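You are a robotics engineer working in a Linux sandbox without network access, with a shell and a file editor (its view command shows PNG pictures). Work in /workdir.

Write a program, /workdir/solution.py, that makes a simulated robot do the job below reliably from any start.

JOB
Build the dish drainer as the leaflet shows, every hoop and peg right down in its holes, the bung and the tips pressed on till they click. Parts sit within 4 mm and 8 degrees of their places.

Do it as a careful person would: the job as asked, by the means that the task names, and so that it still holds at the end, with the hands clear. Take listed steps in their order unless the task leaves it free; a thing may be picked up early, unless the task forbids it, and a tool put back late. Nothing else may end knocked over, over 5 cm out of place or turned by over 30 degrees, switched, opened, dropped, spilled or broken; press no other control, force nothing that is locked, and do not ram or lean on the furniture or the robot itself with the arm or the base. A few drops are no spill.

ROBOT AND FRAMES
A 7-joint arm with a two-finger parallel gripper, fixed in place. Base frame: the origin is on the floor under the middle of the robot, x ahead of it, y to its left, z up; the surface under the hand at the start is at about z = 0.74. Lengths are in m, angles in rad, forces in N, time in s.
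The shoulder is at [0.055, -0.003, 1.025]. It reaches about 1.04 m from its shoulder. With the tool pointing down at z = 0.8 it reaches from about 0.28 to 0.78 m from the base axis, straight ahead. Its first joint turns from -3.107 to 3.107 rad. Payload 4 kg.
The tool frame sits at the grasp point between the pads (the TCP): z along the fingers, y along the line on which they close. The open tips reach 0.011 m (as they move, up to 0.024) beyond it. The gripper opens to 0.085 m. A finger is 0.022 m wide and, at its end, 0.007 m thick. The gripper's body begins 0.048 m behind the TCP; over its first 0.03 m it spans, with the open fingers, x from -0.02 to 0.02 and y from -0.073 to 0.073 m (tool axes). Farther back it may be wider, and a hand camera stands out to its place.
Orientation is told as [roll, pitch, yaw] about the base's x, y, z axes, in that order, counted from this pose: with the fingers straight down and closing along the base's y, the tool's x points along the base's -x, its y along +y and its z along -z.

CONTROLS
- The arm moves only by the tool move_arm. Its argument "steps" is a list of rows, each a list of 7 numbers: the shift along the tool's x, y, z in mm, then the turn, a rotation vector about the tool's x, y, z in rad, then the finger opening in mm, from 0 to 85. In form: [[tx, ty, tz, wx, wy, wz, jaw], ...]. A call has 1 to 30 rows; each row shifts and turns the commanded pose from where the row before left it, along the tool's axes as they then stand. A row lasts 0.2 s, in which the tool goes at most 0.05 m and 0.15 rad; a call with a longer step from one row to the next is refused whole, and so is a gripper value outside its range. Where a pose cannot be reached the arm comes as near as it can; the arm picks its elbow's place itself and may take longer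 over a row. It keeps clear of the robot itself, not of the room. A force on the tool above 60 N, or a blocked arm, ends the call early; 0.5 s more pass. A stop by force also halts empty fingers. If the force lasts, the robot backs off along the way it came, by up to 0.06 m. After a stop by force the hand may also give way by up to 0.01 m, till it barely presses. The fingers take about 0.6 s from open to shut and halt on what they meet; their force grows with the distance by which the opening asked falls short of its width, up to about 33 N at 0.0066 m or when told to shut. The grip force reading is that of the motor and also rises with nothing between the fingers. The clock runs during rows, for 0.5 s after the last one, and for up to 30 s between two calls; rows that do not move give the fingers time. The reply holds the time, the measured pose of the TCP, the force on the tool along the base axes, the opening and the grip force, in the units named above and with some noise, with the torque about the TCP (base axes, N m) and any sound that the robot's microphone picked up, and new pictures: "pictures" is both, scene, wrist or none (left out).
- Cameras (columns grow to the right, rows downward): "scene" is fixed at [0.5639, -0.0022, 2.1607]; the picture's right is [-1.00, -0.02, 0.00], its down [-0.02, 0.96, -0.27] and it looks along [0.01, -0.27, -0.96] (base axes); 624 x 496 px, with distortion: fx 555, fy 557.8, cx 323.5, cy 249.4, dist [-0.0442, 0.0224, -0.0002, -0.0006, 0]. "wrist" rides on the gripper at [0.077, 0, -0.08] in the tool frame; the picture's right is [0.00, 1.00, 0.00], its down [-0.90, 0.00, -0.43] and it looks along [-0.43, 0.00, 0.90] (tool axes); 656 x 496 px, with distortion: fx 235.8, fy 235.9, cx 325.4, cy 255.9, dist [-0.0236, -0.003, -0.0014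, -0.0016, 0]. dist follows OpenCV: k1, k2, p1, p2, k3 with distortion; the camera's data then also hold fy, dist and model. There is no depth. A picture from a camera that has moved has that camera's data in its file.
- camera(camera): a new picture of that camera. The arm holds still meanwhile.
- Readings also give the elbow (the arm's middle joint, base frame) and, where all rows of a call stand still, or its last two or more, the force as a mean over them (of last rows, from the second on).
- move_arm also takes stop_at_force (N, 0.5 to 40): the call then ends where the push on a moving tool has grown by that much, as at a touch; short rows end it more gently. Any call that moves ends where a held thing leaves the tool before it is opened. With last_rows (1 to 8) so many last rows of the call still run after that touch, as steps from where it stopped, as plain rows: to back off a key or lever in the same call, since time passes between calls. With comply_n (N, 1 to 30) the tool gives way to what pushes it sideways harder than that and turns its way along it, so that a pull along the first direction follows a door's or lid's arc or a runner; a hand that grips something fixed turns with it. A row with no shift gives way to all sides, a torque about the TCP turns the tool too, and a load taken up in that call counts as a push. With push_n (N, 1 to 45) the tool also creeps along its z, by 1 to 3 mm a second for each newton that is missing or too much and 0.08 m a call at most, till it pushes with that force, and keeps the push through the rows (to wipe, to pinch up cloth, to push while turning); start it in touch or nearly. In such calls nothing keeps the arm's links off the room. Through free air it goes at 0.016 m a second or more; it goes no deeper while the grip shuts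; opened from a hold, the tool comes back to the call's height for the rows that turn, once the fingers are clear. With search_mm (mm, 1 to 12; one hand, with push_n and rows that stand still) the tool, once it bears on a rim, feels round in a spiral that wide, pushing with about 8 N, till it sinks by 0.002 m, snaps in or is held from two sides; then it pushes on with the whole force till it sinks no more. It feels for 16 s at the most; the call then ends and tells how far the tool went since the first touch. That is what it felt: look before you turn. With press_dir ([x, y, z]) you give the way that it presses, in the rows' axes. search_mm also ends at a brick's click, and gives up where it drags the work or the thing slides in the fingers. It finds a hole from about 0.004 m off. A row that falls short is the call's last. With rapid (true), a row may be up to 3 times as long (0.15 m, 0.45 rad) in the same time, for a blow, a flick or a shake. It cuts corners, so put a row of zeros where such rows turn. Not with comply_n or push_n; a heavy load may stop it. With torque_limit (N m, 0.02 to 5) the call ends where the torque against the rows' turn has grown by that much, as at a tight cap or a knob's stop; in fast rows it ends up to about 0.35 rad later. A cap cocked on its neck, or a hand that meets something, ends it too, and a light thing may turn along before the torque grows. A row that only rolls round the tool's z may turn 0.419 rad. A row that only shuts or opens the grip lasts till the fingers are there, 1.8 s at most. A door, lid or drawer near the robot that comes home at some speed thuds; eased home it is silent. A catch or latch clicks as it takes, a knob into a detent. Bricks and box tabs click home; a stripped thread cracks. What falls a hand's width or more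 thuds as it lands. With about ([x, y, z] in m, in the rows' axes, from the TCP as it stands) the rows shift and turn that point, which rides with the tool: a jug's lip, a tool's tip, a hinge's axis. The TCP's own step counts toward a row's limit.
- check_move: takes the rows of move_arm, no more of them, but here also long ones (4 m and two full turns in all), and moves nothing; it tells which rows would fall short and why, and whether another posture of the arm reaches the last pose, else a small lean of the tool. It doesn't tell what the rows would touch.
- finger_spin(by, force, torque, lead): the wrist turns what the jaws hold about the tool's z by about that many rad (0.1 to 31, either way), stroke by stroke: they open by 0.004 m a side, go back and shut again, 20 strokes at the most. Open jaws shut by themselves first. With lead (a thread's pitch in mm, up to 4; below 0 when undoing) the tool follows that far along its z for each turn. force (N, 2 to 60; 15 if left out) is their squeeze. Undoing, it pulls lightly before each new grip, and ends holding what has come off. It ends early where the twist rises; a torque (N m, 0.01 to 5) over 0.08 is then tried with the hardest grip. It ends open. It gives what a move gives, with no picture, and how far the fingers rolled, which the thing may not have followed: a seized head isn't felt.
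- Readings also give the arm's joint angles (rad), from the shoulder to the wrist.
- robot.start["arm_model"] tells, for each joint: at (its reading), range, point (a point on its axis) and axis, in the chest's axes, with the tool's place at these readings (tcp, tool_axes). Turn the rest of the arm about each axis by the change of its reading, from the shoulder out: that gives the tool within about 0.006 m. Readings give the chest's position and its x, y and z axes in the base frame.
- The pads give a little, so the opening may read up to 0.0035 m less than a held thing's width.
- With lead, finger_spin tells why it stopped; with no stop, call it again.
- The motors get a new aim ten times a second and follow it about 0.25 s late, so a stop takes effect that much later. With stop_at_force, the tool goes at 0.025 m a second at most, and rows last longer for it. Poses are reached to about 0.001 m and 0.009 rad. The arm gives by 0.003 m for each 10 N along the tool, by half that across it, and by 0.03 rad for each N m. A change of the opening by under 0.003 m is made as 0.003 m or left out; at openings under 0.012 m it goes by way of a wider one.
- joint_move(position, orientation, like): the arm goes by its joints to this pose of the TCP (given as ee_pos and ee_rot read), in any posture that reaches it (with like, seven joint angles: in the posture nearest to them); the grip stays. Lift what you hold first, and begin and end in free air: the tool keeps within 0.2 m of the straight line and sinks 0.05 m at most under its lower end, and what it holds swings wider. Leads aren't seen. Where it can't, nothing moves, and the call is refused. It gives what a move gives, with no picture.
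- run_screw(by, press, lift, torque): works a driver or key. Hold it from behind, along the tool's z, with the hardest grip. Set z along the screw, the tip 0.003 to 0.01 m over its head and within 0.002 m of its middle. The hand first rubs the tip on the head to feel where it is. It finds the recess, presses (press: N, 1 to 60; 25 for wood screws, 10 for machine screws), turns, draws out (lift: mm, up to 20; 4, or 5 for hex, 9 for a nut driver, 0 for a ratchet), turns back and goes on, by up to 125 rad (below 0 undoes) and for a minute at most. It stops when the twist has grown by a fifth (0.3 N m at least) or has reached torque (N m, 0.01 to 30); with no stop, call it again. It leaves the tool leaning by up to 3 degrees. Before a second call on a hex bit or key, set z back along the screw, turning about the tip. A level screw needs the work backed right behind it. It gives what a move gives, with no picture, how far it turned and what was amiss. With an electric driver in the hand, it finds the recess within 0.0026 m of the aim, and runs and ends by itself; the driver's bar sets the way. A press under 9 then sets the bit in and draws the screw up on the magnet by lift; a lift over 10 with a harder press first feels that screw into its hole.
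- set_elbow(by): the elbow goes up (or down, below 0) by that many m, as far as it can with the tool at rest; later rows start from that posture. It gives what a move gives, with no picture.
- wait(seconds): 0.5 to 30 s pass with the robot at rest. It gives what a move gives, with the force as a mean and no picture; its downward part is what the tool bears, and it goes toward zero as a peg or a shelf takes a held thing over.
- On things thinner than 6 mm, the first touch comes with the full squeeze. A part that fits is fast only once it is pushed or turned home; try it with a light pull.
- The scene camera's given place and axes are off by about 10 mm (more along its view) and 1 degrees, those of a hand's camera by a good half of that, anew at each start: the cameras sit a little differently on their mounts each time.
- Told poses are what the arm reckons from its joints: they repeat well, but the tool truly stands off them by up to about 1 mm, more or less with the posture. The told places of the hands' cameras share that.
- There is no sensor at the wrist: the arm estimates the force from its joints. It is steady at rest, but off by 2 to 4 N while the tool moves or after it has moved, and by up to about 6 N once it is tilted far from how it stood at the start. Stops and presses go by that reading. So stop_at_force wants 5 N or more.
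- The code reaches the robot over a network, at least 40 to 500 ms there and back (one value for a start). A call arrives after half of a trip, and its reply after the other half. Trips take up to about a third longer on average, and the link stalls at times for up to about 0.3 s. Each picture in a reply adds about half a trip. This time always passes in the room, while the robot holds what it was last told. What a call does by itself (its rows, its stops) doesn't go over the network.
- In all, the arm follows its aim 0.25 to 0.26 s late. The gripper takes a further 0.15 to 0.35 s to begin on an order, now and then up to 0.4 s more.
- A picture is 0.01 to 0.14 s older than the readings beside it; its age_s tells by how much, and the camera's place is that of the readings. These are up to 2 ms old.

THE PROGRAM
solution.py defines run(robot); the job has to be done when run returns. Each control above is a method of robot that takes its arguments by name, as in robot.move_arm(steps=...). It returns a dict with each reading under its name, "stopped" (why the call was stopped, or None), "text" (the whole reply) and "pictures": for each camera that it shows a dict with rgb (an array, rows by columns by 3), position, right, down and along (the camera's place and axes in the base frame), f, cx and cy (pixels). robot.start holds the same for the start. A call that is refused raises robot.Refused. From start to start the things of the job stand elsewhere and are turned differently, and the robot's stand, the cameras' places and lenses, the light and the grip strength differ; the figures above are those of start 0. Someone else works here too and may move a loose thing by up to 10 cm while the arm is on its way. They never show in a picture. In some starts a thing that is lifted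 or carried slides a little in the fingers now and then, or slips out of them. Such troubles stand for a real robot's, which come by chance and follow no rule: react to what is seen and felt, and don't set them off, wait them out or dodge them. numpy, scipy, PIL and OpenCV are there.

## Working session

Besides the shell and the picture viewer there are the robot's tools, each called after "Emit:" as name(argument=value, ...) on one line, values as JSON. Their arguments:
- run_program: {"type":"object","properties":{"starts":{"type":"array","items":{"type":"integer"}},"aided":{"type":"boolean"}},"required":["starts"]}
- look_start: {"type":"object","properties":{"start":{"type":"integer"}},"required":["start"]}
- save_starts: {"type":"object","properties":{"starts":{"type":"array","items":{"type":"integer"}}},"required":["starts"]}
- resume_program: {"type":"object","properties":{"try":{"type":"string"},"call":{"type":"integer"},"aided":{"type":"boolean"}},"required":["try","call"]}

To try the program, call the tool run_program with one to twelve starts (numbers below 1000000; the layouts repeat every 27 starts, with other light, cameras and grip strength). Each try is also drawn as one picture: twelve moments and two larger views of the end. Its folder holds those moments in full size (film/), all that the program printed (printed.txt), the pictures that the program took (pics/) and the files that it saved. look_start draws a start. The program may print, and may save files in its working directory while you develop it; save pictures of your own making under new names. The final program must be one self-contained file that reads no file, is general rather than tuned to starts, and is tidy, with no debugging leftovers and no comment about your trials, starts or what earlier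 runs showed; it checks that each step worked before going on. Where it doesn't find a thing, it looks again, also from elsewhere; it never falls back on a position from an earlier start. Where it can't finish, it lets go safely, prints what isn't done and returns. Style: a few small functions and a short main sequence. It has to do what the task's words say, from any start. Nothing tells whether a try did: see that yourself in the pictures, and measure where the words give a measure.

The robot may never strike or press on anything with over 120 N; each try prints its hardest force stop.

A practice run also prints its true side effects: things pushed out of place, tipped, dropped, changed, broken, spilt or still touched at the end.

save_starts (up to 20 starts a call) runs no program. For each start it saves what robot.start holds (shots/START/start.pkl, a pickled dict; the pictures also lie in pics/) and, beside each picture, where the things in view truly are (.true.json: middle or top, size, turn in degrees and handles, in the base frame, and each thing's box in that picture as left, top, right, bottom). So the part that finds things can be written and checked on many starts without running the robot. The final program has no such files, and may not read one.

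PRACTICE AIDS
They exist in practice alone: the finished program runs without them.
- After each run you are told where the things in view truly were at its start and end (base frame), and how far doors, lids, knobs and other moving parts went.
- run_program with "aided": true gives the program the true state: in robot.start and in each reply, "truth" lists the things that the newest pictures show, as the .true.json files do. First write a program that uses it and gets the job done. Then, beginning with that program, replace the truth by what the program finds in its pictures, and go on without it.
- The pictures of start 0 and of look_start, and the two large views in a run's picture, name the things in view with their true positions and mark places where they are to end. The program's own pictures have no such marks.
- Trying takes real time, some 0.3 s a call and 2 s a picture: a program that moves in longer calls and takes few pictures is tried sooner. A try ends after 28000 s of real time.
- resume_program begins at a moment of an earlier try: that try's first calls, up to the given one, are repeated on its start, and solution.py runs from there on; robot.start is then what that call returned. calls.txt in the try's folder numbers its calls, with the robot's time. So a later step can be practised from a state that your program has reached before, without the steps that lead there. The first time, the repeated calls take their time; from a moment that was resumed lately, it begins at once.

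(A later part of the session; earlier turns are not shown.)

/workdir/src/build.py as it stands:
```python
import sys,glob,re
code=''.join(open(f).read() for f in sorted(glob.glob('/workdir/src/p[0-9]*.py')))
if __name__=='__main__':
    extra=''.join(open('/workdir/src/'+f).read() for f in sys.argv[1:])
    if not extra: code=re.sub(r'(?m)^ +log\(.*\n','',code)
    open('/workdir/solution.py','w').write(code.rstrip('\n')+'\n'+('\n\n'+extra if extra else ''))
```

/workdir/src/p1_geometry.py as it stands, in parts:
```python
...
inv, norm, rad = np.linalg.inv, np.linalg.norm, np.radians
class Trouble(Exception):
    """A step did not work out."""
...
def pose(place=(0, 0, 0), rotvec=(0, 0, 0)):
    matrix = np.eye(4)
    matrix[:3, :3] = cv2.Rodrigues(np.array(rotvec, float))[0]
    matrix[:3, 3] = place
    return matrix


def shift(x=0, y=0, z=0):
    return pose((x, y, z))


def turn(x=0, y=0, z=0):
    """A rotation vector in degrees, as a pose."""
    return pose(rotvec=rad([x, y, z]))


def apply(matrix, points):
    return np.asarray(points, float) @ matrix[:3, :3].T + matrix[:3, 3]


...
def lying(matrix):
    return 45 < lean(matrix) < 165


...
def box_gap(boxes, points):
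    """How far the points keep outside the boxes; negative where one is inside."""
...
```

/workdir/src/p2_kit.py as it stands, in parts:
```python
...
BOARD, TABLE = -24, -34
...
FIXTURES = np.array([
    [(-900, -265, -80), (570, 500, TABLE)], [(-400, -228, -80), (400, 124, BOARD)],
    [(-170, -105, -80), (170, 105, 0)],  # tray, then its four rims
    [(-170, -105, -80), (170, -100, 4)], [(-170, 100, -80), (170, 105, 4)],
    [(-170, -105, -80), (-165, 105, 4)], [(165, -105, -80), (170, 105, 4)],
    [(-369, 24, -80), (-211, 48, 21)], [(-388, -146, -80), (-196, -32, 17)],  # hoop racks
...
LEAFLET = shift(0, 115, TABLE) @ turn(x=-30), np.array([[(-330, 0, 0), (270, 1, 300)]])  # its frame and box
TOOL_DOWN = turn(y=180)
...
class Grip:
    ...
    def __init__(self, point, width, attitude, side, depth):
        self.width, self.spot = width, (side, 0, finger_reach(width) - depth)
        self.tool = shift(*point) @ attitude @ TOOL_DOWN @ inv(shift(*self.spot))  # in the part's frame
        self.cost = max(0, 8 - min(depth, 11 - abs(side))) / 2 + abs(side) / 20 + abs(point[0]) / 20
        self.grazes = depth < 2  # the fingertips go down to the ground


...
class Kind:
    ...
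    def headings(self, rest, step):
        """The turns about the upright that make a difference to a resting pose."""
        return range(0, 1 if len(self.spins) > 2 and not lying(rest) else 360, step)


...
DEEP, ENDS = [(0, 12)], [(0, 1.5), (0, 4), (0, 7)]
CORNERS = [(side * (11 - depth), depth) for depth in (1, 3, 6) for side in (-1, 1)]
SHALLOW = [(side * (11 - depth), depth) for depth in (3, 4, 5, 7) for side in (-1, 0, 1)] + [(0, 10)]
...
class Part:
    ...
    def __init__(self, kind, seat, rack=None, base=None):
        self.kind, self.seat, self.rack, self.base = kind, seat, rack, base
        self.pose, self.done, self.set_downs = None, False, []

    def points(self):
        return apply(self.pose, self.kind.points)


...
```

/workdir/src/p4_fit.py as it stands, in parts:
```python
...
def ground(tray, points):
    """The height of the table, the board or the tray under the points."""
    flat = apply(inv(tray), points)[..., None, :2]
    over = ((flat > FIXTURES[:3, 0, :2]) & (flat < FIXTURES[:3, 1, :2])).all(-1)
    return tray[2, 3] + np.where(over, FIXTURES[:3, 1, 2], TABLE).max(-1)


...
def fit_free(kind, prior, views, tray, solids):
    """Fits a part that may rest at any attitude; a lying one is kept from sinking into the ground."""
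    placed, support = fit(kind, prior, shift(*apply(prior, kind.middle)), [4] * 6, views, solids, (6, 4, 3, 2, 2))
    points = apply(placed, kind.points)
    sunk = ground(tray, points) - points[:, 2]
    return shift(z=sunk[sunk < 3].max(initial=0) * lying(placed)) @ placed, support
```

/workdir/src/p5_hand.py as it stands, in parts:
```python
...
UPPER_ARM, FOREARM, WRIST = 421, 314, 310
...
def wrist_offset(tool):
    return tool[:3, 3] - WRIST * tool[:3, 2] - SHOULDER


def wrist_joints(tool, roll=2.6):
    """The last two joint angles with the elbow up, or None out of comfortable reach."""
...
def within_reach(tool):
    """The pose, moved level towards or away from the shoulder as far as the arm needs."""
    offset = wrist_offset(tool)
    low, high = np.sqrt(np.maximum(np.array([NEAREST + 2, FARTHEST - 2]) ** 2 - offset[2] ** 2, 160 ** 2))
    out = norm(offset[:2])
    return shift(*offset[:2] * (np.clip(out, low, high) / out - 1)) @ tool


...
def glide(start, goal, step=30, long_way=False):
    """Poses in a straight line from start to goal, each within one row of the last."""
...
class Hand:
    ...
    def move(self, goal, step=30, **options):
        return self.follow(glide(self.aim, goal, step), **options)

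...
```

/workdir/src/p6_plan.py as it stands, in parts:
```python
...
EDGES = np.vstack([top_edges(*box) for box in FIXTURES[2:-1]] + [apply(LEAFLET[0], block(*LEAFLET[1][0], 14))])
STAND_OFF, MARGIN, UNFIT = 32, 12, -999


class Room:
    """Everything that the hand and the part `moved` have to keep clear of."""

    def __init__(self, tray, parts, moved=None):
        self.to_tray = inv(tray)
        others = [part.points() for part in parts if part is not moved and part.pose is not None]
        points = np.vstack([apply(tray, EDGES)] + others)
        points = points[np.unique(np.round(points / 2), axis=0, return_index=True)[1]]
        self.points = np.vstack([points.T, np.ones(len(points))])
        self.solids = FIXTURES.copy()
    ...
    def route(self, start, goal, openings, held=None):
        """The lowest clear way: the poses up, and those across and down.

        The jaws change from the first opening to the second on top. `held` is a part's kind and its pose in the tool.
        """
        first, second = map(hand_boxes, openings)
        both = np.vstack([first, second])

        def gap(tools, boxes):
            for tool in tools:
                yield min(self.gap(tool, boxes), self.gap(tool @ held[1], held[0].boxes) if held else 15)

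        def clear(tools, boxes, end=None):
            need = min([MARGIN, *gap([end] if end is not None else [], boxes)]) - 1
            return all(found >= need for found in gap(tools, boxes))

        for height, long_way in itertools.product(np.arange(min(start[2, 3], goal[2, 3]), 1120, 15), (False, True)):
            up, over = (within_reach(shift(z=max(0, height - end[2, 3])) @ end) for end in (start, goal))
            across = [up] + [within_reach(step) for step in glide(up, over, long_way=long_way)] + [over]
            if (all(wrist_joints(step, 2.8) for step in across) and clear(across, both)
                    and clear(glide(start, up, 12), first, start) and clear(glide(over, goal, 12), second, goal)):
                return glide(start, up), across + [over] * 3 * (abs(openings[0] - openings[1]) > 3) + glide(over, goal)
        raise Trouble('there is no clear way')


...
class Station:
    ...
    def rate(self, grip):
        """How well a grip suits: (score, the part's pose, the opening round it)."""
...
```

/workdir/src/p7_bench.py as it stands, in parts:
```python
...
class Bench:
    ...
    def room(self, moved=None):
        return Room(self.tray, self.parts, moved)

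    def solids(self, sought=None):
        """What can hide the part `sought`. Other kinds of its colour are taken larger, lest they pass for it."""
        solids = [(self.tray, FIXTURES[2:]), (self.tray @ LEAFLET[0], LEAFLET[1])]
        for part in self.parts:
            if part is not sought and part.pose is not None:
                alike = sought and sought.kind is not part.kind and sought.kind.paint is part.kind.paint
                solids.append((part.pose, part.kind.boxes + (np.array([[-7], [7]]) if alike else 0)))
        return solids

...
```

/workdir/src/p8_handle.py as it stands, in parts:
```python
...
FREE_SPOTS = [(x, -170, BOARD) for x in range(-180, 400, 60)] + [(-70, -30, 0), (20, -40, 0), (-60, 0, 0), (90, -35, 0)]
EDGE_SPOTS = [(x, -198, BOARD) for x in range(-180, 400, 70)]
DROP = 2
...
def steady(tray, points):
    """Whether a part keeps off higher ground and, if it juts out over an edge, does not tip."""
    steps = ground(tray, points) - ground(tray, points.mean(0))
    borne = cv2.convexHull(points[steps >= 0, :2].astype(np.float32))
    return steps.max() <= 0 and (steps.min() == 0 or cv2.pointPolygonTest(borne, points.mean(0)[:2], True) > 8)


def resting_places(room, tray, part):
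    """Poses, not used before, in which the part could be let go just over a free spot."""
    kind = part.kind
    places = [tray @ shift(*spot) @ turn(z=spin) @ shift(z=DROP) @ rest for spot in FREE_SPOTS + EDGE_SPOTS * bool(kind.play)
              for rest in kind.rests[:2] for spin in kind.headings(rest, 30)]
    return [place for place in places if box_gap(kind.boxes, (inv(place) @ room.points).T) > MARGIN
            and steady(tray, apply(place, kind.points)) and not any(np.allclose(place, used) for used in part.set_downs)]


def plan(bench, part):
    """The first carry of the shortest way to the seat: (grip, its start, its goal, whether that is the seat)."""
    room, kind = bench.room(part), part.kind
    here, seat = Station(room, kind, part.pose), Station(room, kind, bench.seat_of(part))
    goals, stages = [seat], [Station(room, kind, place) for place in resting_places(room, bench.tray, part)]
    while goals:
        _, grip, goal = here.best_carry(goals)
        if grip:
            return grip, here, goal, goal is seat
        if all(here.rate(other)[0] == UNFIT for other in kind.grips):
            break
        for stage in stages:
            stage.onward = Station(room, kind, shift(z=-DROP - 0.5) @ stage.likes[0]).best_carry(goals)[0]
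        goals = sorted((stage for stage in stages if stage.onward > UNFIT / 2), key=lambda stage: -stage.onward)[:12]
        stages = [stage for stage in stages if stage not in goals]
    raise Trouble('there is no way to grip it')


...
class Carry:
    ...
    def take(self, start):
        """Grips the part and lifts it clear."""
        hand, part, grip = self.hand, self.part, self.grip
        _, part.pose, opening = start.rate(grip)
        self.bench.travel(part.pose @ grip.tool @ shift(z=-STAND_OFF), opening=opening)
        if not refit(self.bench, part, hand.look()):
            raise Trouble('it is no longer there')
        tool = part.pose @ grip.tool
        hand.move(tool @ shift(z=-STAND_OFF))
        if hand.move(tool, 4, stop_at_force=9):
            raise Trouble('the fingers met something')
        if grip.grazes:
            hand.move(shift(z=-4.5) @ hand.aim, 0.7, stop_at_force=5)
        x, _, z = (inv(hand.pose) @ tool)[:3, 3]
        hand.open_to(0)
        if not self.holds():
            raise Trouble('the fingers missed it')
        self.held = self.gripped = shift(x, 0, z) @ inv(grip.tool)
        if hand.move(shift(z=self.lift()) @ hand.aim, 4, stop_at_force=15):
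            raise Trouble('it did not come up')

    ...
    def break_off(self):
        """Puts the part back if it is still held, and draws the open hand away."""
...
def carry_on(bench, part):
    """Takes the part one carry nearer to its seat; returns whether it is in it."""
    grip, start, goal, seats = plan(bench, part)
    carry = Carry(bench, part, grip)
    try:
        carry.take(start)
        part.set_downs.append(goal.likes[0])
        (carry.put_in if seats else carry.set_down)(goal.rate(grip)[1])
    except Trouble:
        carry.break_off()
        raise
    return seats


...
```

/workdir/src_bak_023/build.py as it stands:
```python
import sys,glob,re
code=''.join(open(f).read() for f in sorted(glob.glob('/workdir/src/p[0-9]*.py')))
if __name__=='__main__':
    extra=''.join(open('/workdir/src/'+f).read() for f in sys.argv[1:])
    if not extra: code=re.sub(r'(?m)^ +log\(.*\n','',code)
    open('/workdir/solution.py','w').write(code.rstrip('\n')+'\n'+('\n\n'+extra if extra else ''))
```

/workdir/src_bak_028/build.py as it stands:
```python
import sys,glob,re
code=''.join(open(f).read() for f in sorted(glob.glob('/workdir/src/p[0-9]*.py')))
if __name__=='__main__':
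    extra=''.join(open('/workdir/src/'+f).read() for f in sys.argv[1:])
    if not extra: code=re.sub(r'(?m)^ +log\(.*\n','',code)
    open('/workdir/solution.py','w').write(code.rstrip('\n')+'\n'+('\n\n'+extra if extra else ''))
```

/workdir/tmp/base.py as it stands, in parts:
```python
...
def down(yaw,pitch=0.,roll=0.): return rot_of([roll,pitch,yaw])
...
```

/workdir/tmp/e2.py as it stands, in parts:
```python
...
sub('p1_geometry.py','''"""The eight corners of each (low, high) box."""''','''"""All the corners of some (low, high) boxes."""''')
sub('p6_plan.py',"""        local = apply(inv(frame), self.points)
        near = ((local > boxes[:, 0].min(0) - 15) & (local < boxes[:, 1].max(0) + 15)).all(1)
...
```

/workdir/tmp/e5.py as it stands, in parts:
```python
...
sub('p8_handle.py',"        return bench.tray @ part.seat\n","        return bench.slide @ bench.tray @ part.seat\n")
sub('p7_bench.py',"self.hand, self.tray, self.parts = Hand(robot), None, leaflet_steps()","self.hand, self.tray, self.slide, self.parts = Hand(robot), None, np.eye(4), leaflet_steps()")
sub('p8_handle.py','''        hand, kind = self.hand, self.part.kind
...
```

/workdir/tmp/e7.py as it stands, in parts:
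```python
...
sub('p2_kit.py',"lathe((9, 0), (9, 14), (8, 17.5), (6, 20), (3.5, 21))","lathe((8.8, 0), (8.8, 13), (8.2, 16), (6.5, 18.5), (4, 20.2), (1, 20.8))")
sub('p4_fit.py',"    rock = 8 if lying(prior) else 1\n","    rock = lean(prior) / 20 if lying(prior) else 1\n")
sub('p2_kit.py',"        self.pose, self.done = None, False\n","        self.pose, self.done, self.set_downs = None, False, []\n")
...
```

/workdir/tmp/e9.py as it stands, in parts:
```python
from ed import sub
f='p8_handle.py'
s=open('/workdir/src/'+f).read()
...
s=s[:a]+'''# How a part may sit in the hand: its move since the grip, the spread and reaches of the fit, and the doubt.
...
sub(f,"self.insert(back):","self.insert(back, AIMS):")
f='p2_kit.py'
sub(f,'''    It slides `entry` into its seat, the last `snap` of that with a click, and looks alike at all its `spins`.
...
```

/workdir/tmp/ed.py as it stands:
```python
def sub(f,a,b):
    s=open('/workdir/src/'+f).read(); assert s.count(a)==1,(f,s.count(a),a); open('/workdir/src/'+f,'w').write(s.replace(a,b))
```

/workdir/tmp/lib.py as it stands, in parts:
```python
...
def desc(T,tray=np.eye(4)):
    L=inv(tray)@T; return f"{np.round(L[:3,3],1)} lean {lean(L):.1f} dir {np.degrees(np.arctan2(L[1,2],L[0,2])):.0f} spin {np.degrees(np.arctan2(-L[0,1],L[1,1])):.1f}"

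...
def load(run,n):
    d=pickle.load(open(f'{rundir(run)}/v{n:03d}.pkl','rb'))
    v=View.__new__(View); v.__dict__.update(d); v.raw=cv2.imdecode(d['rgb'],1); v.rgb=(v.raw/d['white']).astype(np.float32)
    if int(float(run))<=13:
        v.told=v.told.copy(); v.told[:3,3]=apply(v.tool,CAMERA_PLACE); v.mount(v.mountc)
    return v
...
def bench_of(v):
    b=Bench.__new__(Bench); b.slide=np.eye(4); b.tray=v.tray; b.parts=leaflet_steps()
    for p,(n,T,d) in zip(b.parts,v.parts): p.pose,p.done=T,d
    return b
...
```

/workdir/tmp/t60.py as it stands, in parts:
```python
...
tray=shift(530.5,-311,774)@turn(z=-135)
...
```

View /workdir/tmp/a.png

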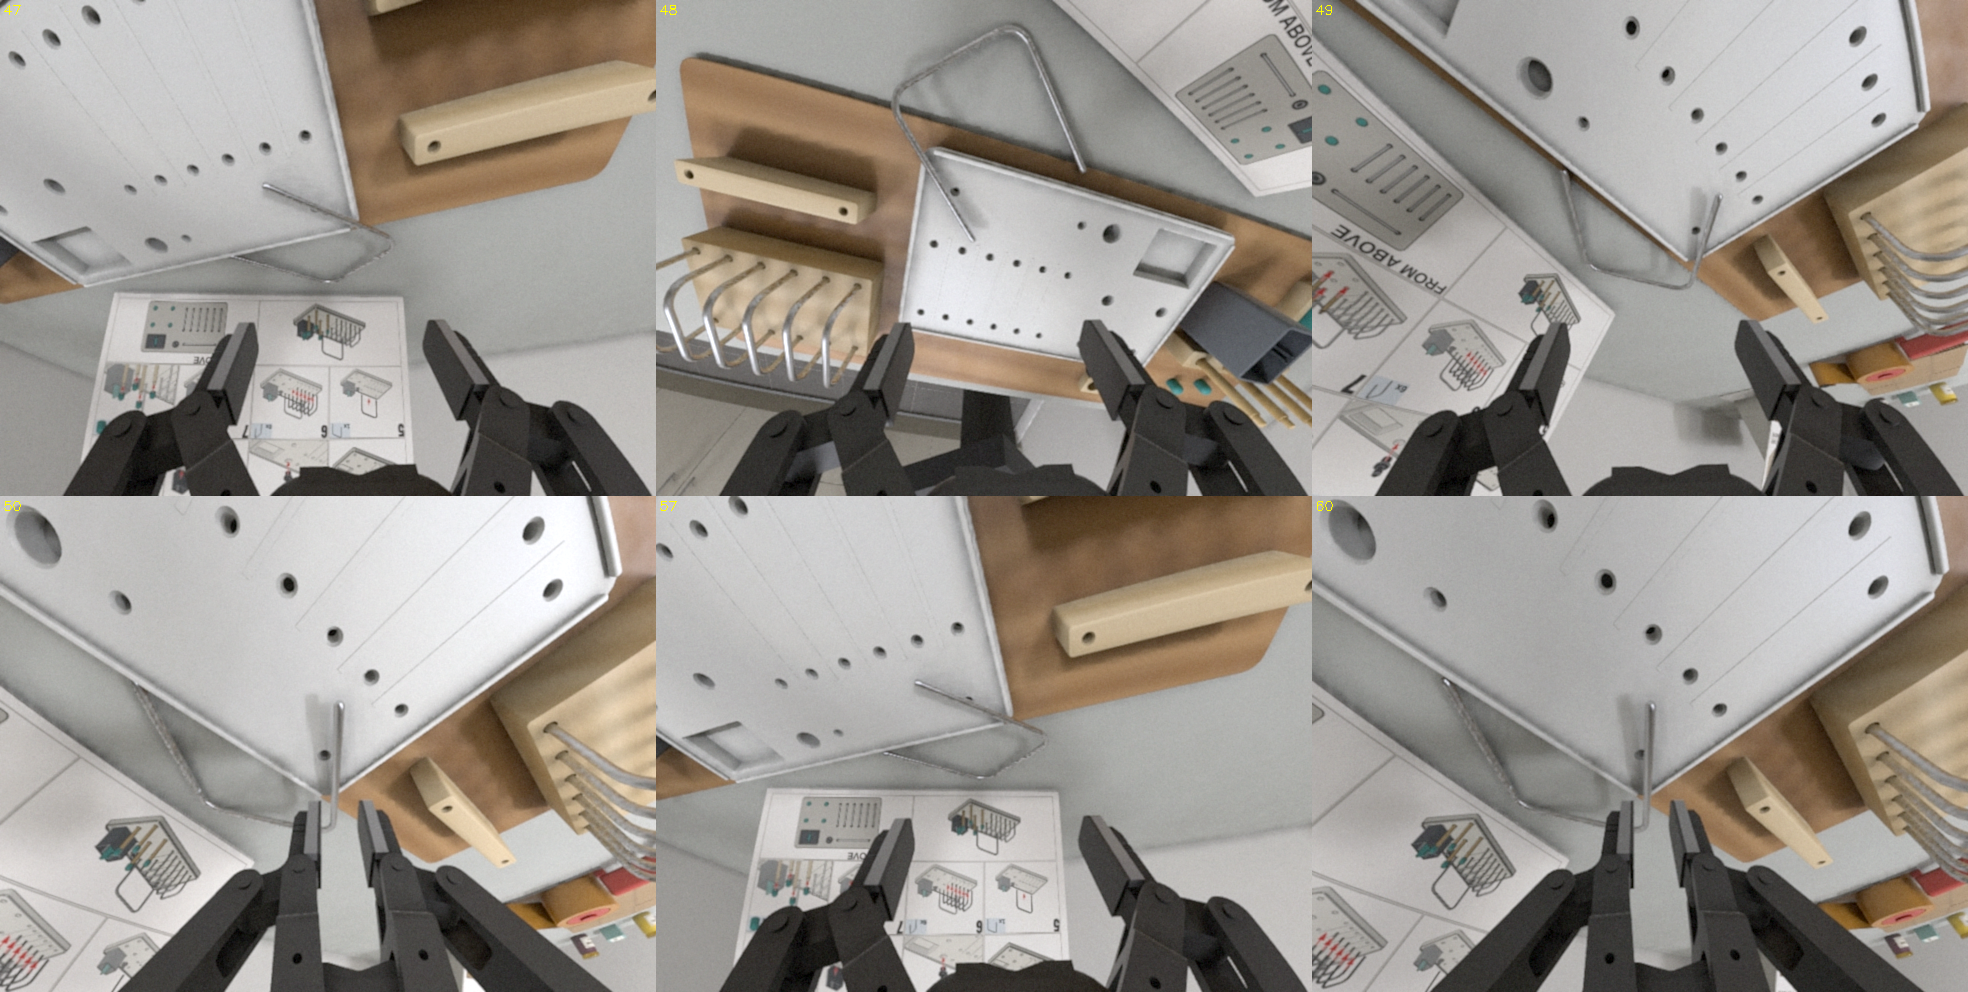

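```bash
cd /workdir; sed -n '/^\[135\] PLAN/,/^\[144\] MIS/p;/^\[248\] PLAN/,/^\[256\] MIS/p' runs/031_start101/log.txt | cut -c1-250; cd tmp; cat ov.py; python3 ov.py 31.101 69-70
```

```text
[135] PLAN tall hoop stage12/25 w 6 opening 20 spot [ 8.   0.  21.1] pick [-142.9   72.9   40.3] lean 12.1 dir -34 spin 133.4 | put [ 321.3 -240.8    2.8] lean 24.8 dir -35 spin 180.0 7.1s
[136]    move_arm 30  t 332.7 [-141.7   69.8   92.2] F [0.7, 0.7, 0.2] w 20.0 j [-0.5  1.   0.1  0.8 -0.2  1.1 -0.7] 
[137]    move_arm 21  t 337.6 [-137.5   69.4   72.3] F [-0.6, 0.2, 0.6] w 20.0 j [-0.4  1.1  0.4  0.7 -0.5  1.2 -2.4] 
[139]    look 40
[139] fit tall hoop [-58.8  74.7   6. ] lean 98.7 dir 135 spin -19.7 [40] moved [-0.8  0.8 -0.4] [0.3 0.5 1.4] support 0.69
[140]    move_arm 1  t 340.6 [-135.4   67.9   71.8] F [0.7, -0.5, -0.2] w 20.0 j [-0.4  1.1  0.4  0.7 -0.5  1.3 -2.4] 
[141]    move_arm 9 {'stop_at_force': 9} t 343.1 [-141.7   71.9   39.8] F [0.0, -0.5, 2.0] w 20.0 j [-0.4  1.2  0.4  0.7 -0.6  1.2 -2.4] 
[142]    move_arm 1  t 344.3 [-141.6   72.    40.2] F [0.1, -0.6, 2.0] w 0.0 j [-0.4  1.2  0.4  0.7 -0.6  1.2 -2.4] 
[143]    move_arm 1  t 345.7 [-141.6   72.    40.2] F [0.1, -0.6, 2.0] w 14.0 j [-0.4  1.2  0.4  0.7 -0.6  1.2 -2.4] 
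[144]    move_arm 5 {'stop_at_force': 15} t 347.8 [-136.1   67.9   71.5] F [0.2, 0.1, 0.2] w 14.0 j [-0.4  1.1  0.4  0.7 -0.5  1.3 -2.4] 
[144] MISHAP the fingers missed it
[248] PLAN tall hoop stage20/25 w 6 opening 20 spot [ 8.   0.  21.1] pick [-138.7   73.2   33.8] lean 19.9 dir -33 spin 136.4 | put [ 321.3 -240.8    2.8] lean 24.8 dir -35 spin 180.0 4.6s
[249]    move_arm 10  t 620.5 [-129.6   67.2   63.8] F [0.5, -1.6, 1.2] w 20.0 j [-0.6  1.   0.   1.  -0.3  1.  -2.3] 
[251]    look 70
[251] fit tall hoop [-59.1  82.   -8.1] lean 91.5 dir 136 spin -39.2 [70] moved [-0.5 -1.6 -0.3] [-0.7  1.1 -0.4] support 0.79
[252]    move_arm 1  t 623.2 [-130.1   68.3   63.9] F [1.1, 0.1, -0.1] w 20.0 j [-0.6  1.   0.   0.9 -0.3  1.  -2.4] 
[253]    move_arm 9 {'stop_at_force': 9} t 625.7 [-138.7   74.6   32.4] F [0.4, -0.4, 1.2] w 20.0 j [-0.6  1.1  0.   0.9 -0.3  0.9 -2.4] 
[254]    move_arm 1  t 627.3 [-138.5   74.9   33.3] F [0.8, -0.7, 2.0] w 0.0 j [-0.6  1.1  0.   0.9 -0.3  0.9 -2.4] 
[255]    move_arm 1  t 628.7 [-138.7   74.    32.5] F [1.1, 0.1, 1.4] w 14.0 j [-0.6  1.1  0.   0.9 -0.3  0.9 -2.4] 
[256]    move_arm 4 {'stop_at_force': 15} t 630.8 [-130.4   68.6   63.3] F [0.7, -0.6, 0.6] w 14.0 j [-0.6  1.   0.1  0.9 -0.3  1.  -2.4] 
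[256] MISHAP the fingers missed it
from lib import *
import os
KINDS={k.name:k for k in (BUNG,CUP,DIVIDER,TALL_HOOP,PLATE_HOOP,PEG,TIP)}
def fits(run,ns=None,name=None):
    out=[]
    for f in sorted(glob.glob(rundir(run)+'/f[0-9]*.pkl')):
        n=int(os.path.basename(f)[1:4])
        if ns and n not in ns: continue
        d=pickle.load(open(f,'rb'))
        if name and name not in d['kind']: continue
        d['n']=n; out.append(d)
    return out
def solids_of(v,kind,T):
    b=bench_of(v); c=[p for p in b.parts if p.kind is kind and p.pose is not None]
    p=min(c,key=lambda p:norm(p.pose[:3,3]-T[:3,3])) if c else None
    return b.solids(p)
if __name__=='__main__':
    run=sys.argv[1]; ns=None; name=None
    for a in sys.argv[2:]:
        if a[0].isdigit(): ns=(ns or [])+(list(range(int(a.split('-')[0]),int(a.split('-')[-1])+1)))
        else: name=a
    ims=[]
    for d in fits(run,ns,name):
        v=load(run,d['n']); k=KINDS[d['kind']]; T=d['out'][0]
        if d['carried']: T=v.tool@T
        sol=[s for s in solids_of(v,k,T)] if not d['carried'] else [(v.tray,FIXTURES[2:])]
        ims.append(label(overlay(v,k,T,sol,size=380,pad=25),f"{d['n']} {d['kind']} {d['out'][1]:.2f}"))
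    sheet(ims[:25],min(5,len(ims)))
```

```bash
cd /workdir/tmp; cat > t76.py <<'EOF'
from lib import *
def log(*a): pass
def diag(room,start,goal,openings,held=None):
    first,second=map(hand_boxes,openings); both=np.vstack([first,second])
    def gap(tools,boxes): return [round(min(room.gap(t,boxes),room.gap(t@held[1],held[0].boxes) if held else 15),1) for t in tools]
    print('start',wrist_joints(start),norm(wrist_offset(start)),'goal',wrist_joints(goal),norm(wrist_offset(goal)),gap([start],first),gap([goal],second))
    for height in np.arange(min(start[2,3],goal[2,3]),1120,45):
        for lw in (False,True):
            up,over=(within_reach(shift(z=max(0,height-end[2,3]))@end) for end in (start,goal))
            across=[up]+[within_reach(s) for s in glide(up,over,long_way=lw)]+[over]
            print(round(height),lw,''.join('.' if wrist_joints(s,2.8) else 'x' for s in across),min(gap(across,both)),min(gap(glide(start,up,12),first)),min(gap(glide(over,goal,12),second)))
v=load('31.105',43); b=bench_of(v); p=b.parts[6]; p.pose=load('31.105',44).parts[6][1]
g,here,goal,_=plan(b,p); _,T,op=here.rate(g)
diag(b.room(),v.tool,T@g.tool@shift(z=-STAND_OFF),(85,op))
v=load('31.103',28); b=bench_of(v); p=b.parts[5]
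g,here,goal,_=plan(b,p); _,T,op=here.rate(g); held=inv(g.tool)
diag(b.room(p),shift(z=46)@T@g.tool,shift(z=12)@goal.rate(g)[1]@g.tool,(6,6),(p.kind,held))
EOF
python3 t76.py
```

```text
start (np.float64(0.39503635997850556), np.float64(1.6975919363202767)) 340.2903106069411 goal (np.float64(0.763629222162614), np.float64(-1.664785305447367)) 311.83171465664486 [15] [15]
794 False .xxx...... 15 15 15
794 True ......xxxxxxxxxxxxxxxxxxxx............xxxxxx........... 15 15 15
839 False .xxx...... 15 15 15
839 True .......xxxxxxxxxxxxxxxxxxx..............xxxxxx......... 15 15 15
884 False ..xx...... 15 15 15
884 True .......xxxx..xxxxxxxxx.....................xxxxx....... 15 15 15
929 False ...xx..... 15 15 15
929 True ......xxxx...................................xxxxx..... 15 15 15
974 False ....xx.... 15 15 15
974 True ......xxxx....................................xxxxx.... 15 15 15
1019 False ....xxx... 15 15 15
1019 True .....xxxxx.....................................xxxxxx.. 15 15 15
1064 False ....xxxxxx 15 15 15
1064 True .....xxxxx......................................xxxxxxx 15 15 15
1109 False ....xxxxxx 15 15 15
1109 True .....xxxxx.......................................xxxxxx 15 15 15
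start (np.float64(1.2350293926597218), np.float64(-1.1488118577139492)) 646.5490405134062 goal (np.float64(0.6356772668672885), np.float64(-0.9835989220794344)) 457.3852843554035 [np.float64(0.2)] [np.float64(14.0)]
790 False ......... -2.6 0.2 14.0
790 True .............xxxxxx.............................. -0.1 0.2 14.0
835 False ........ 0.2 0.2 14.0
835 True .............xxxxxx.............................. -0.0 0.2 14.0
880 False ........ -2.5 -2.6 14.0
880 True .............xxxxx............................... -2.7 -2.6 14.0
925 False ........ 15 -2.6 14.0
925 True .............xxxxx............................... 15 -2.6 14.0
970 False ........ 15 -3.0 14.0
970 True .............xxxxx............................... 15 -3.0 14.0
1015 False ........ 15 -2.8 14.0
1015 True .............xxxxx............................... 15 -2.8 14.0
1060 False ........ 15 -2.9 14.0
1060 True .............xxxxx............................... 15 -2.9 14.0
1105 False ....... 15 -2.9 14.0
1105 True .............xxxxx............................... 15 -2.9 14.0
```

```bash
cd /workdir/tmp; python3 - <<'EOF'
from ed import sub
sub('p6_plan.py','''        for height, long_way in itertools.product(np.arange(min(start[2, 3], goal[2, 3]), 1120, 15), (False, True)):
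            up, over = (within_reach(shift(z=max(0, height - end[2, 3])) @ end) for end in (start, goal))
            across = [up] + [within_reach(step) for step in glide(up, over, long_way=long_way)] + [over]
            if (all(wrist_joints(step, 2.8) for step in across) and clear(across, both)
                    and clear(glide(start, up, 12), first, start) and clear(glide(over, goal, 12), second, goal)):
                return glide(start, up), across + [over] * 3 * (abs(openings[0] - openings[1]) > 3) + glide(over, goal)
        raise Trouble('there is no clear way')
''','''        outs = (shift(*aside) @ start for aside in ASIDES)
        outs = (out for out in outs if clear(glide(start, out, 8), first, start))
        for out, plain in ((out, plain) for out in outs for plain in (False, True)):
            for height in np.arange(min(start[2, 3], goal[2, 3]), 1120, 15):
                up, over = (within_reach(shift(z=max(0, height - end[2, 3])) @ end) for end in (out, goal))
                for across in crossings(up, over, plain):
                    if (all(wrist_joints(step, 2.8) for step in across) and clear(across, both)
                            and clear(glide(out, up, 12), first, start) and clear(glide(over, goal, 12), second, goal)):
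                        pause = [over] * 3 * (abs(openings[0] - openings[1]) > 3)
                        return glide(start, out, 10) + glide(out, up), across + pause + glide(over, goal)
        raise Trouble('there is no clear way')
''')
sub('p6_plan.py','''        """The lowest clear way: the poses up, and those across and down.
''','''        """The lowest clear way: the poses up (after a step aside, if need be), and those across and down.
''')
sub('p6_plan.py','''STAND_OFF, MARGIN, UNFIT = 32, 12, -999
''','''STAND_OFF, MARGIN, UNFIT = 32, 12, -999
ASIDES = [(0, 0)] + [(far * np.cos(a), far * np.sin(a)) for far in (35, 70, 110) for a in rad(range(0, 360, 45))]


def crossings(start, goal, plain):
    """Ways between two poses in free air, turning either way round, or else through a `plain` upright pose."""
    x, y, z = (start[:3, 3] + goal[:3, 3]) / 2
    upright = within_reach(pose((x, y, z), (0, 0, np.arctan2(-y, -x))) @ TOOL_DOWN)
    ways = ([glide(start, upright) + glide(upright, goal)] if plain
            else [glide(start, goal, long_way=long_way) for long_way in (False, True)])
    return [[start] + [within_reach(step) for step in way] + [goal] for way in ways]
''')
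sub('p7_bench.py','''        solids = [(self.tray, FIXTURES[2:]), (self.tray @ LEAFLET[0], LEAFLET[1])]
''','''        solids = [(self.tray, FIXTURES[2:])]
        if sought is None or sought.rack is None:
            solids.append((self.tray @ LEAFLET[0], LEAFLET[1]))
''')
sub('p4_fit.py',"""    return shift(z=sunk[sunk < 3].max(initial=0) * lying(placed)) @ placed, support""","""    possible = points[:, 2].min() > tray[2, 3] + TABLE - 6
    return shift(z=sunk[sunk < 3].max(initial=0) * lying(placed)) @ placed, support * possible""")
sub('p2_kit.py',"for depth in (1, 3, 6) for side in (-1, 1)]","for depth in (1, 2.5, 6) for side in (-1, 1)]")
sub('p2_kit.py',"self.grazes = depth < 2 ","self.grazes = depth < 3 ")
EOF
cat >> t76.py <<'EOF'
t=time.time(); r=b.room(p).route(shift(z=46)@T@g.tool,shift(z=12)@goal.rate(g)[1]@g.tool,(6,6),(p.kind,held)); print([apply(inv(b.tray),s[:3,3]).round() for s in r[0]+r[1]],time.time()-t)
v=load('31.105',43); b=bench_of(v); p=b.parts[6]; p.pose=load('31.105',44).parts[6][1]
g,here,goal,_=plan(b,p); _,T,op=here.rate(g)
t=time.time(); r=b.room().route(v.tool,T@g.tool@shift(z=-STAND_OFF),(85,op)); print([np.round(wrist_joints(s,3),1) for s in r[0]+r[1]],time.time()-t)
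v=load('31.101',69); b=bench_of(v); p=b.parts[3]
for ns in ([13,14,15,16,17,18],[19,20,21],[37,38,39],[67,68,69]):
    views=[load('31.101',n) for n in ns]; T,s=fit_free(p.kind,load('31.101',22).parts[3][1],views,b.tray,b.solids(p)); T,s=fit_free(p.kind,T,views,b.tray,b.solids(p)); print(desc(T,b.tray),s,apply(inv(b.tray)@T,[(65,0,89),(-65,0,89)]))
EOF
sed -i 's/^diag(/#diag(/' t76.py; python3 t76.py
```

```text
[array([-73., -65.,  75.]), array([-82., -65.,  75.]), array([-90., -65.,  75.]), array([-99., -65.,  75.]), array([-99., -65.,  98.]), array([-99., -65., 121.]), array([-99., -65., 121.]), array([-86., -88., 121.]), array([ -72., -112.,  121.]), array([ -59., -135.,  121.]), array([ -46., -159.,  121.]), array([ -32., -183.,  121.]), array([ -19., -206.,  121.]), array([  -5., -230.,  121.]), array([  -5., -230.,  121.]), array([  -5., -230.,   94.]), array([  -5., -230.,   68.]), array([  -5., -230.,   42.]), array([  -5., -230.,   16.])] 0.3261847496032715Traceback (most recent call last):
  File "/workdir/tmp/t76.py", line 21, in <module>
    t=time.time(); r=b.room().route(v.tool,T@g.tool@shift(z=-STAND_OFF),(85,op)); print([np.round(wrist_joints(s,3),1) for s in r[0]+r[1]],time.time()-t)
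                     ~~~~~~~~~~~~~~^^^^^^^^^^^^^^^^^^^^^^^^^^^^^^^^^^^^^^^^^^^^^
  File "<string>", line 796, in route
lib.Trouble: there is no clear way
```

```bash
cd /workdir/tmp; cat > t77.py <<'EOF'
from lib import *
def log(*a): pass
def wj(tool):
    offset = wrist_offset(tool)
    distance, out = norm(offset), norm(offset[:2])
    dip = np.arccos((distance ** 2 + FOREARM ** 2 - UPPER_ARM ** 2) / (2 * distance * FOREARM))
    slope = np.arctan2(offset[2], out) - dip
    forearm, under = np.array([(*offset[:2] / out * np.cos(angle), np.sin(angle)) for angle in (slope, slope - np.pi / 2)]) @ tool[:3, :3]
    bend, twist = np.arccos(np.clip(forearm[2], -1, 1)), np.arctan2(-forearm[1], forearm[0])
    return f'{distance:.0f}/{bend:.2f}/{twist:.1f}/{under[2]/np.sin(bend):.1f}'
v=load('31.105',43); b=bench_of(v); p=b.parts[6]; p.pose=load('31.105',44).parts[6][1]
g,here,goal,_=plan(b,p); _,T,op=here.rate(g); goal=T@g.tool@shift(z=-STAND_OFF); start=v.tool
print(start[:3,3],goal[:3,3],wj(start),wj(goal))
for h in (794,900,1000):
    up, over = (within_reach(shift(z=max(0, h - end[2, 3])) @ end) for end in (start, goal))
    print(h,*[wj(s) for s in crossings(up,over,True)[0]])
EOF
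python3 t77.py
```

```text
[449.2 -42.4 859.3] [446.85  38.95 794.22] 340/0.40/1.7/0.8 312/0.76/-1.7/-0.0
794 340/0.40/1.7/0.8 343/0.40/1.6/0.8 345/0.40/1.6/0.8 348/0.40/1.5/0.8 350/0.40/1.5/0.9 353/0.41/1.4/0.9 355/0.42/1.4/0.9 358/0.42/1.3/0.9 361/0.43/1.2/0.9 364/0.44/1.2/1.0 367/0.45/1.1/1.0 370/0.46/1.0/1.0 373/0.47/0.9/1.0 376/0.49/0.9/1.0 379/0.50/0.8/1.0 382/0.51/0.7/1.0 385/0.52/0.6/1.0 388/0.54/0.5/1.0 392/0.55/0.5/1.0 395/0.57/0.4/1.0 398/0.58/0.3/1.0 402/0.60/0.2/1.0 405/0.61/0.1/1.0 409/0.63/0.0/1.0 402/0.59/0.2/1.0 395/0.56/0.3/1.0 389/0.52/0.5/1.0 383/0.49/0.7/1.0 376/0.47/0.8/1.0 370/0.44/1.0/0.9 365/0.42/1.2/0.9 359/0.40/1.5/0.9 354/0.39/1.7/0.8 349/0.39/1.9/0.7 344/0.39/2.1/0.6 339/0.40/2.4/0.5 335/0.41/2.6/0.5 331/0.43/2.8/0.4 327/0.45/3.0/0.3 324/0.47/-3.1/0.2 321/0.50/-2.9/0.2 318/0.53/-2.7/0.1 316/0.56/-2.5/0.1 314/0.60/-2.4/0.1 313/0.63/-2.2/0.0 312/0.66/-2.1/0.0 312/0.70/-1.9/-0.0 311/0.73/-1.8/-0.0 312/0.76/-1.7/-0.0 312/0.76/-1.7/-0.0
900 357/0.52/1.9/0.9 360/0.53/1.8/0.9 363/0.54/1.8/0.9 366/0.55/1.7/0.9 369/0.56/1.6/0.9 373/0.57/1.6/0.9 376/0.58/1.5/1.0 379/0.59/1.4/1.0 382/0.61/1.3/1.0 385/0.62/1.3/1.0 389/0.64/1.2/1.0 392/0.65/1.1/1.0 396/0.67/1.0/1.0 399/0.68/0.9/1.0 402/0.70/0.8/1.0 406/0.71/0.8/1.0 409/0.73/0.7/1.0 413/0.75/0.6/1.0 416/0.77/0.5/1.0 420/0.78/0.4/1.0 424/0.80/0.3/1.0 427/0.82/0.2/1.0 431/0.84/0.1/1.0 434/0.86/0.0/1.0 428/0.83/0.1/1.0 423/0.80/0.3/1.0 417/0.77/0.4/1.0 411/0.75/0.6/1.0 405/0.72/0.7/1.0 400/0.70/0.9/1.0 394/0.68/1.1/1.0 389/0.66/1.2/0.9 384/0.65/1.4/0.9 379/0.64/1.6/0.9 374/0.63/1.7/0.9 369/0.63/1.9/0.8 365/0.62/2.1/0.8 360/0.63/2.3/0.8 356/0.63/2.5/0.7 352/0.64/2.6/0.7 348/0.65/2.8/0.6 345/0.67/3.0/0.6 341/0.69/-3.1/0.5 338/0.71/-3.0/0.5 335/0.73/-2.8/0.5 333/0.75/-2.6/0.4 331/0.77/-2.5/0.4 329/0.80/-2.3/0.4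 327/0.83/-2.2/0.3 327/0.83/-2.2/0.3
1000 414/0.85/2.1/0.9 416/0.86/2.0/1.0 419/0.87/2.0/1.0 422/0.88/1.9/1.0 425/0.89/1.8/1.0 428/0.90/1.7/1.0 431/0.92/1.6/1.0 434/0.93/1.5/1.0 438/0.94/1.4/1.0 441/0.95/1.3/1.0 444/0.97/1.3/1.0 447/0.98/1.2/1.0 450/1.00/1.1/1.0 453/1.01/1.0/1.0 456/1.03/0.9/1.0 460/1.04/0.8/1.0 463/1.06/0.7/1.0 466/1.07/0.6/1.0 469/1.09/0.5/1.0 472/1.10/0.4/1.0 476/1.12/0.3/1.0 479/1.14/0.2/1.0 482/1.15/0.1/1.0 485/1.17/0.0/1.0 480/1.14/0.1/1.0 475/1.12/0.3/1.0 469/1.09/0.4/1.0 464/1.07/0.5/1.0 459/1.05/0.7/1.0 454/1.03/0.8/1.0 448/1.01/0.9/1.0 443/0.99/1.1/1.0 438/0.97/1.2/1.0 433/0.96/1.4/0.9 428/0.94/1.5/0.9 423/0.93/1.7/0.9 418/0.93/1.8/0.9 414/0.92/2.0/0.9 409/0.92/2.1/0.9 404/0.92/2.3/0.8 400/0.92/2.5/0.8 396/0.92/2.6/0.8 392/0.93/2.8/0.7 387/0.94/2.9/0.7 384/0.95/3.1/0.7 380/0.96/-3.1/0.7 376/0.97/-2.9/0.6 373/0.99/-2.8/0.6 369/1.00/-2.6/0.6 369/1.00/-2.6/0.6
```

```bash
cd /workdir/tmp; python3 - <<'EOF'
from ed import sub
sub('p6_plan.py','''    """Ways between two poses in free air, turning either way round, or else through a `plain` upright pose."""
    x, y, z = (start[:3, 3] + goal[:3, 3]) / 2
    upright = within_reach(pose((x, y, z), (0, 0, np.arctan2(-y, -x))) @ TOOL_DOWN)
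    ways = ([glide(start, upright) + glide(upright, goal)] if plain
            else [glide(start, goal, long_way=long_way) for long_way in (False, True)])
    return [[start] + [within_reach(step) for step in way] + [goal] for way in ways]
''','''    """Ways between two poses in free air, turning either way round; if `plain`, through an upright pose."""
    x, y, z = (start[:3, 3] + goal[:3, 3]) / 2
    stops = [start] + [pose((x, y, z), (0, 0, np.arctan2(-y, -x))) @ TOOL_DOWN] * plain + [goal]
    legs = [[glide(a, b, long_way=long_way) for long_way in (False, True)] for a, b in zip(stops, stops[1:])]
    return [[start] + [within_reach(step) for leg in way for step in leg] + [goal] for way in itertools.product(*legs)]
''')
EOF
python3 t76.py | tail -5
```

```text
 [-167.18   96.99    9.87]]
[-59.9  73.8  -0.8] lean 95.2 dir 133 spin 150.0 0.4917773579094154 [[ -74.21  179.81  -27.49]
 [-167.15   96.95    9.87]]
[-59.1  78.4  -9.6] lean 90.0 dir 135 spin 134.8 0.4768829328834551 [[ -77.98  185.01  -30.45]
 [-165.52   98.34   11.08]]
```

```bash
cd /workdir/tmp; python3 - <<'EOF'
from ed import sub
sub('p8_handle.py','''    """Whether a part keeps off higher ground and, if it juts out over an edge, does not tip."""
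    steps = ground(tray, points) - ground(tray, points.mean(0))
    borne = cv2.convexHull(points[steps >= 0, :2].astype(np.float32))
    return steps.max() <= 0 and (steps.min() == 0 or cv2.pointPolygonTest(borne, points.mean(0)[:2], True) > 8)
''','''    """Whether a part does not tip, should it jut out over an edge."""
    borne = ground(tray, points) >= ground(tray, points.mean(0))
    hull = cv2.convexHull(points[borne, :2].astype(np.float32))
    return borne.all() or cv2.pointPolygonTest(hull, points.mean(0)[:2], True) > 8
''')
sub('p8_handle.py','''    kind = part.kind
    places = [tray @ shift(*spot) @ turn(z=spin) @ shift(z=DROP) @ rest for spot in FREE_SPOTS + EDGE_SPOTS * bool(kind.play)
              for rest in kind.rests[:2] for spin in kind.headings(rest, 30)]
    return [place for place in places if box_gap(kind.boxes, (inv(place) @ room.points).T) > MARGIN
            and steady(tray, apply(place, kind.points)) and not any(np.allclose(place, used) for used in part.set_downs)]
''','''    kind, spots = part.kind, FREE_SPOTS + EDGE_SPOTS * bool(part.kind.play)
    places = [tray @ shift(*spot) @ turn(z=spin) @ shift(z=DROP) @ rest
              for spot in spots for rest in kind.rests[:2] for spin in kind.headings(rest, 30)]
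    return [place for place in places if box_gap(kind.boxes, (inv(place) @ room.points).T) > MARGIN
            and room.gap(place, kind.boxes) > 1 and steady(tray, apply(place, kind.points))
            and not any(np.allclose(place, used) for used in part.set_downs)]
''')
sub('p8_handle.py','''            hand.move(shift(z=-4.5) @ hand.aim, 0.7, stop_at_force=5)
''','''            hand.move(hand.aim @ shift(*hand.aim[2, :3] * (-6, 0, -6)), 0.7, stop_at_force=5)
''')
sub('p8_handle.py','''    goals, stages = [seat]''','''    for grip in part.failed_grips:
        here.rated[grip] = (here.rate(grip)[0] - 2, *here.rate(grip)[1:])
    goals, stages = [seat]''')
sub('p8_handle.py',"if all(here.rate(other)[0] == UNFIT for other in kind.grips):","if all(here.rate(other)[0] <= UNFIT for other in kind.grips):")
sub('p8_handle.py','''    except Trouble:
        carry.break_off()
''','''    except Trouble:
        part.failed_grips.append(grip)
        carry.break_off()
''')
sub('p2_kit.py',"self.pose, self.done, self.set_downs = None, False, []","self.pose, self.done, self.set_downs, self.failed_grips = None, False, [], []")
EOF
cd ..; cat > src/dev_cfg.txt <<'EOF'
RESUME=None
SAMPLE=False
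SEED=1
def choose(rng):
    i=int(rng.choice([1,2,2,2,3,4,5,6,10,11]))
    return {i:rng.uniform(0,1)}, [0]+([1,2] if i>2 else [])+([3,5,6,7,8,9] if i>=10 else [])
EOF
python3 src/build.py dev_base.py dev_run.py dev_drop.py; python3 -c "import solution"
cat > tmp/dr.sh <<'EOF'
#!/bin/bash
for d in /workdir/runs/$(printf %03d $1)_start${2:-*}; do echo "--- ${d##*/} $(head -1 $d/printed.txt | cut -c1-80)"; grep -hE 'FORCED|PLAN|MISHAP|match|TROUBLE|touch|placed|heard|CRASH|identify|NUDGE' $d/log.txt | sed -n '/FORCED/,$p' | grep -vE 'match.*\[[0-9]+, [0-9]+, [0-9]+, [0-9]+' | sed -e 's/ j \[[^]]*\]//' -e 's/ opening [0-9]*//' -e 's/  */ /g' -e 's/move_arm.*heard/heard/' | cut -c1-${W:-190} | head -${N:-14}; done
EOF
```

```text
(no output)
```

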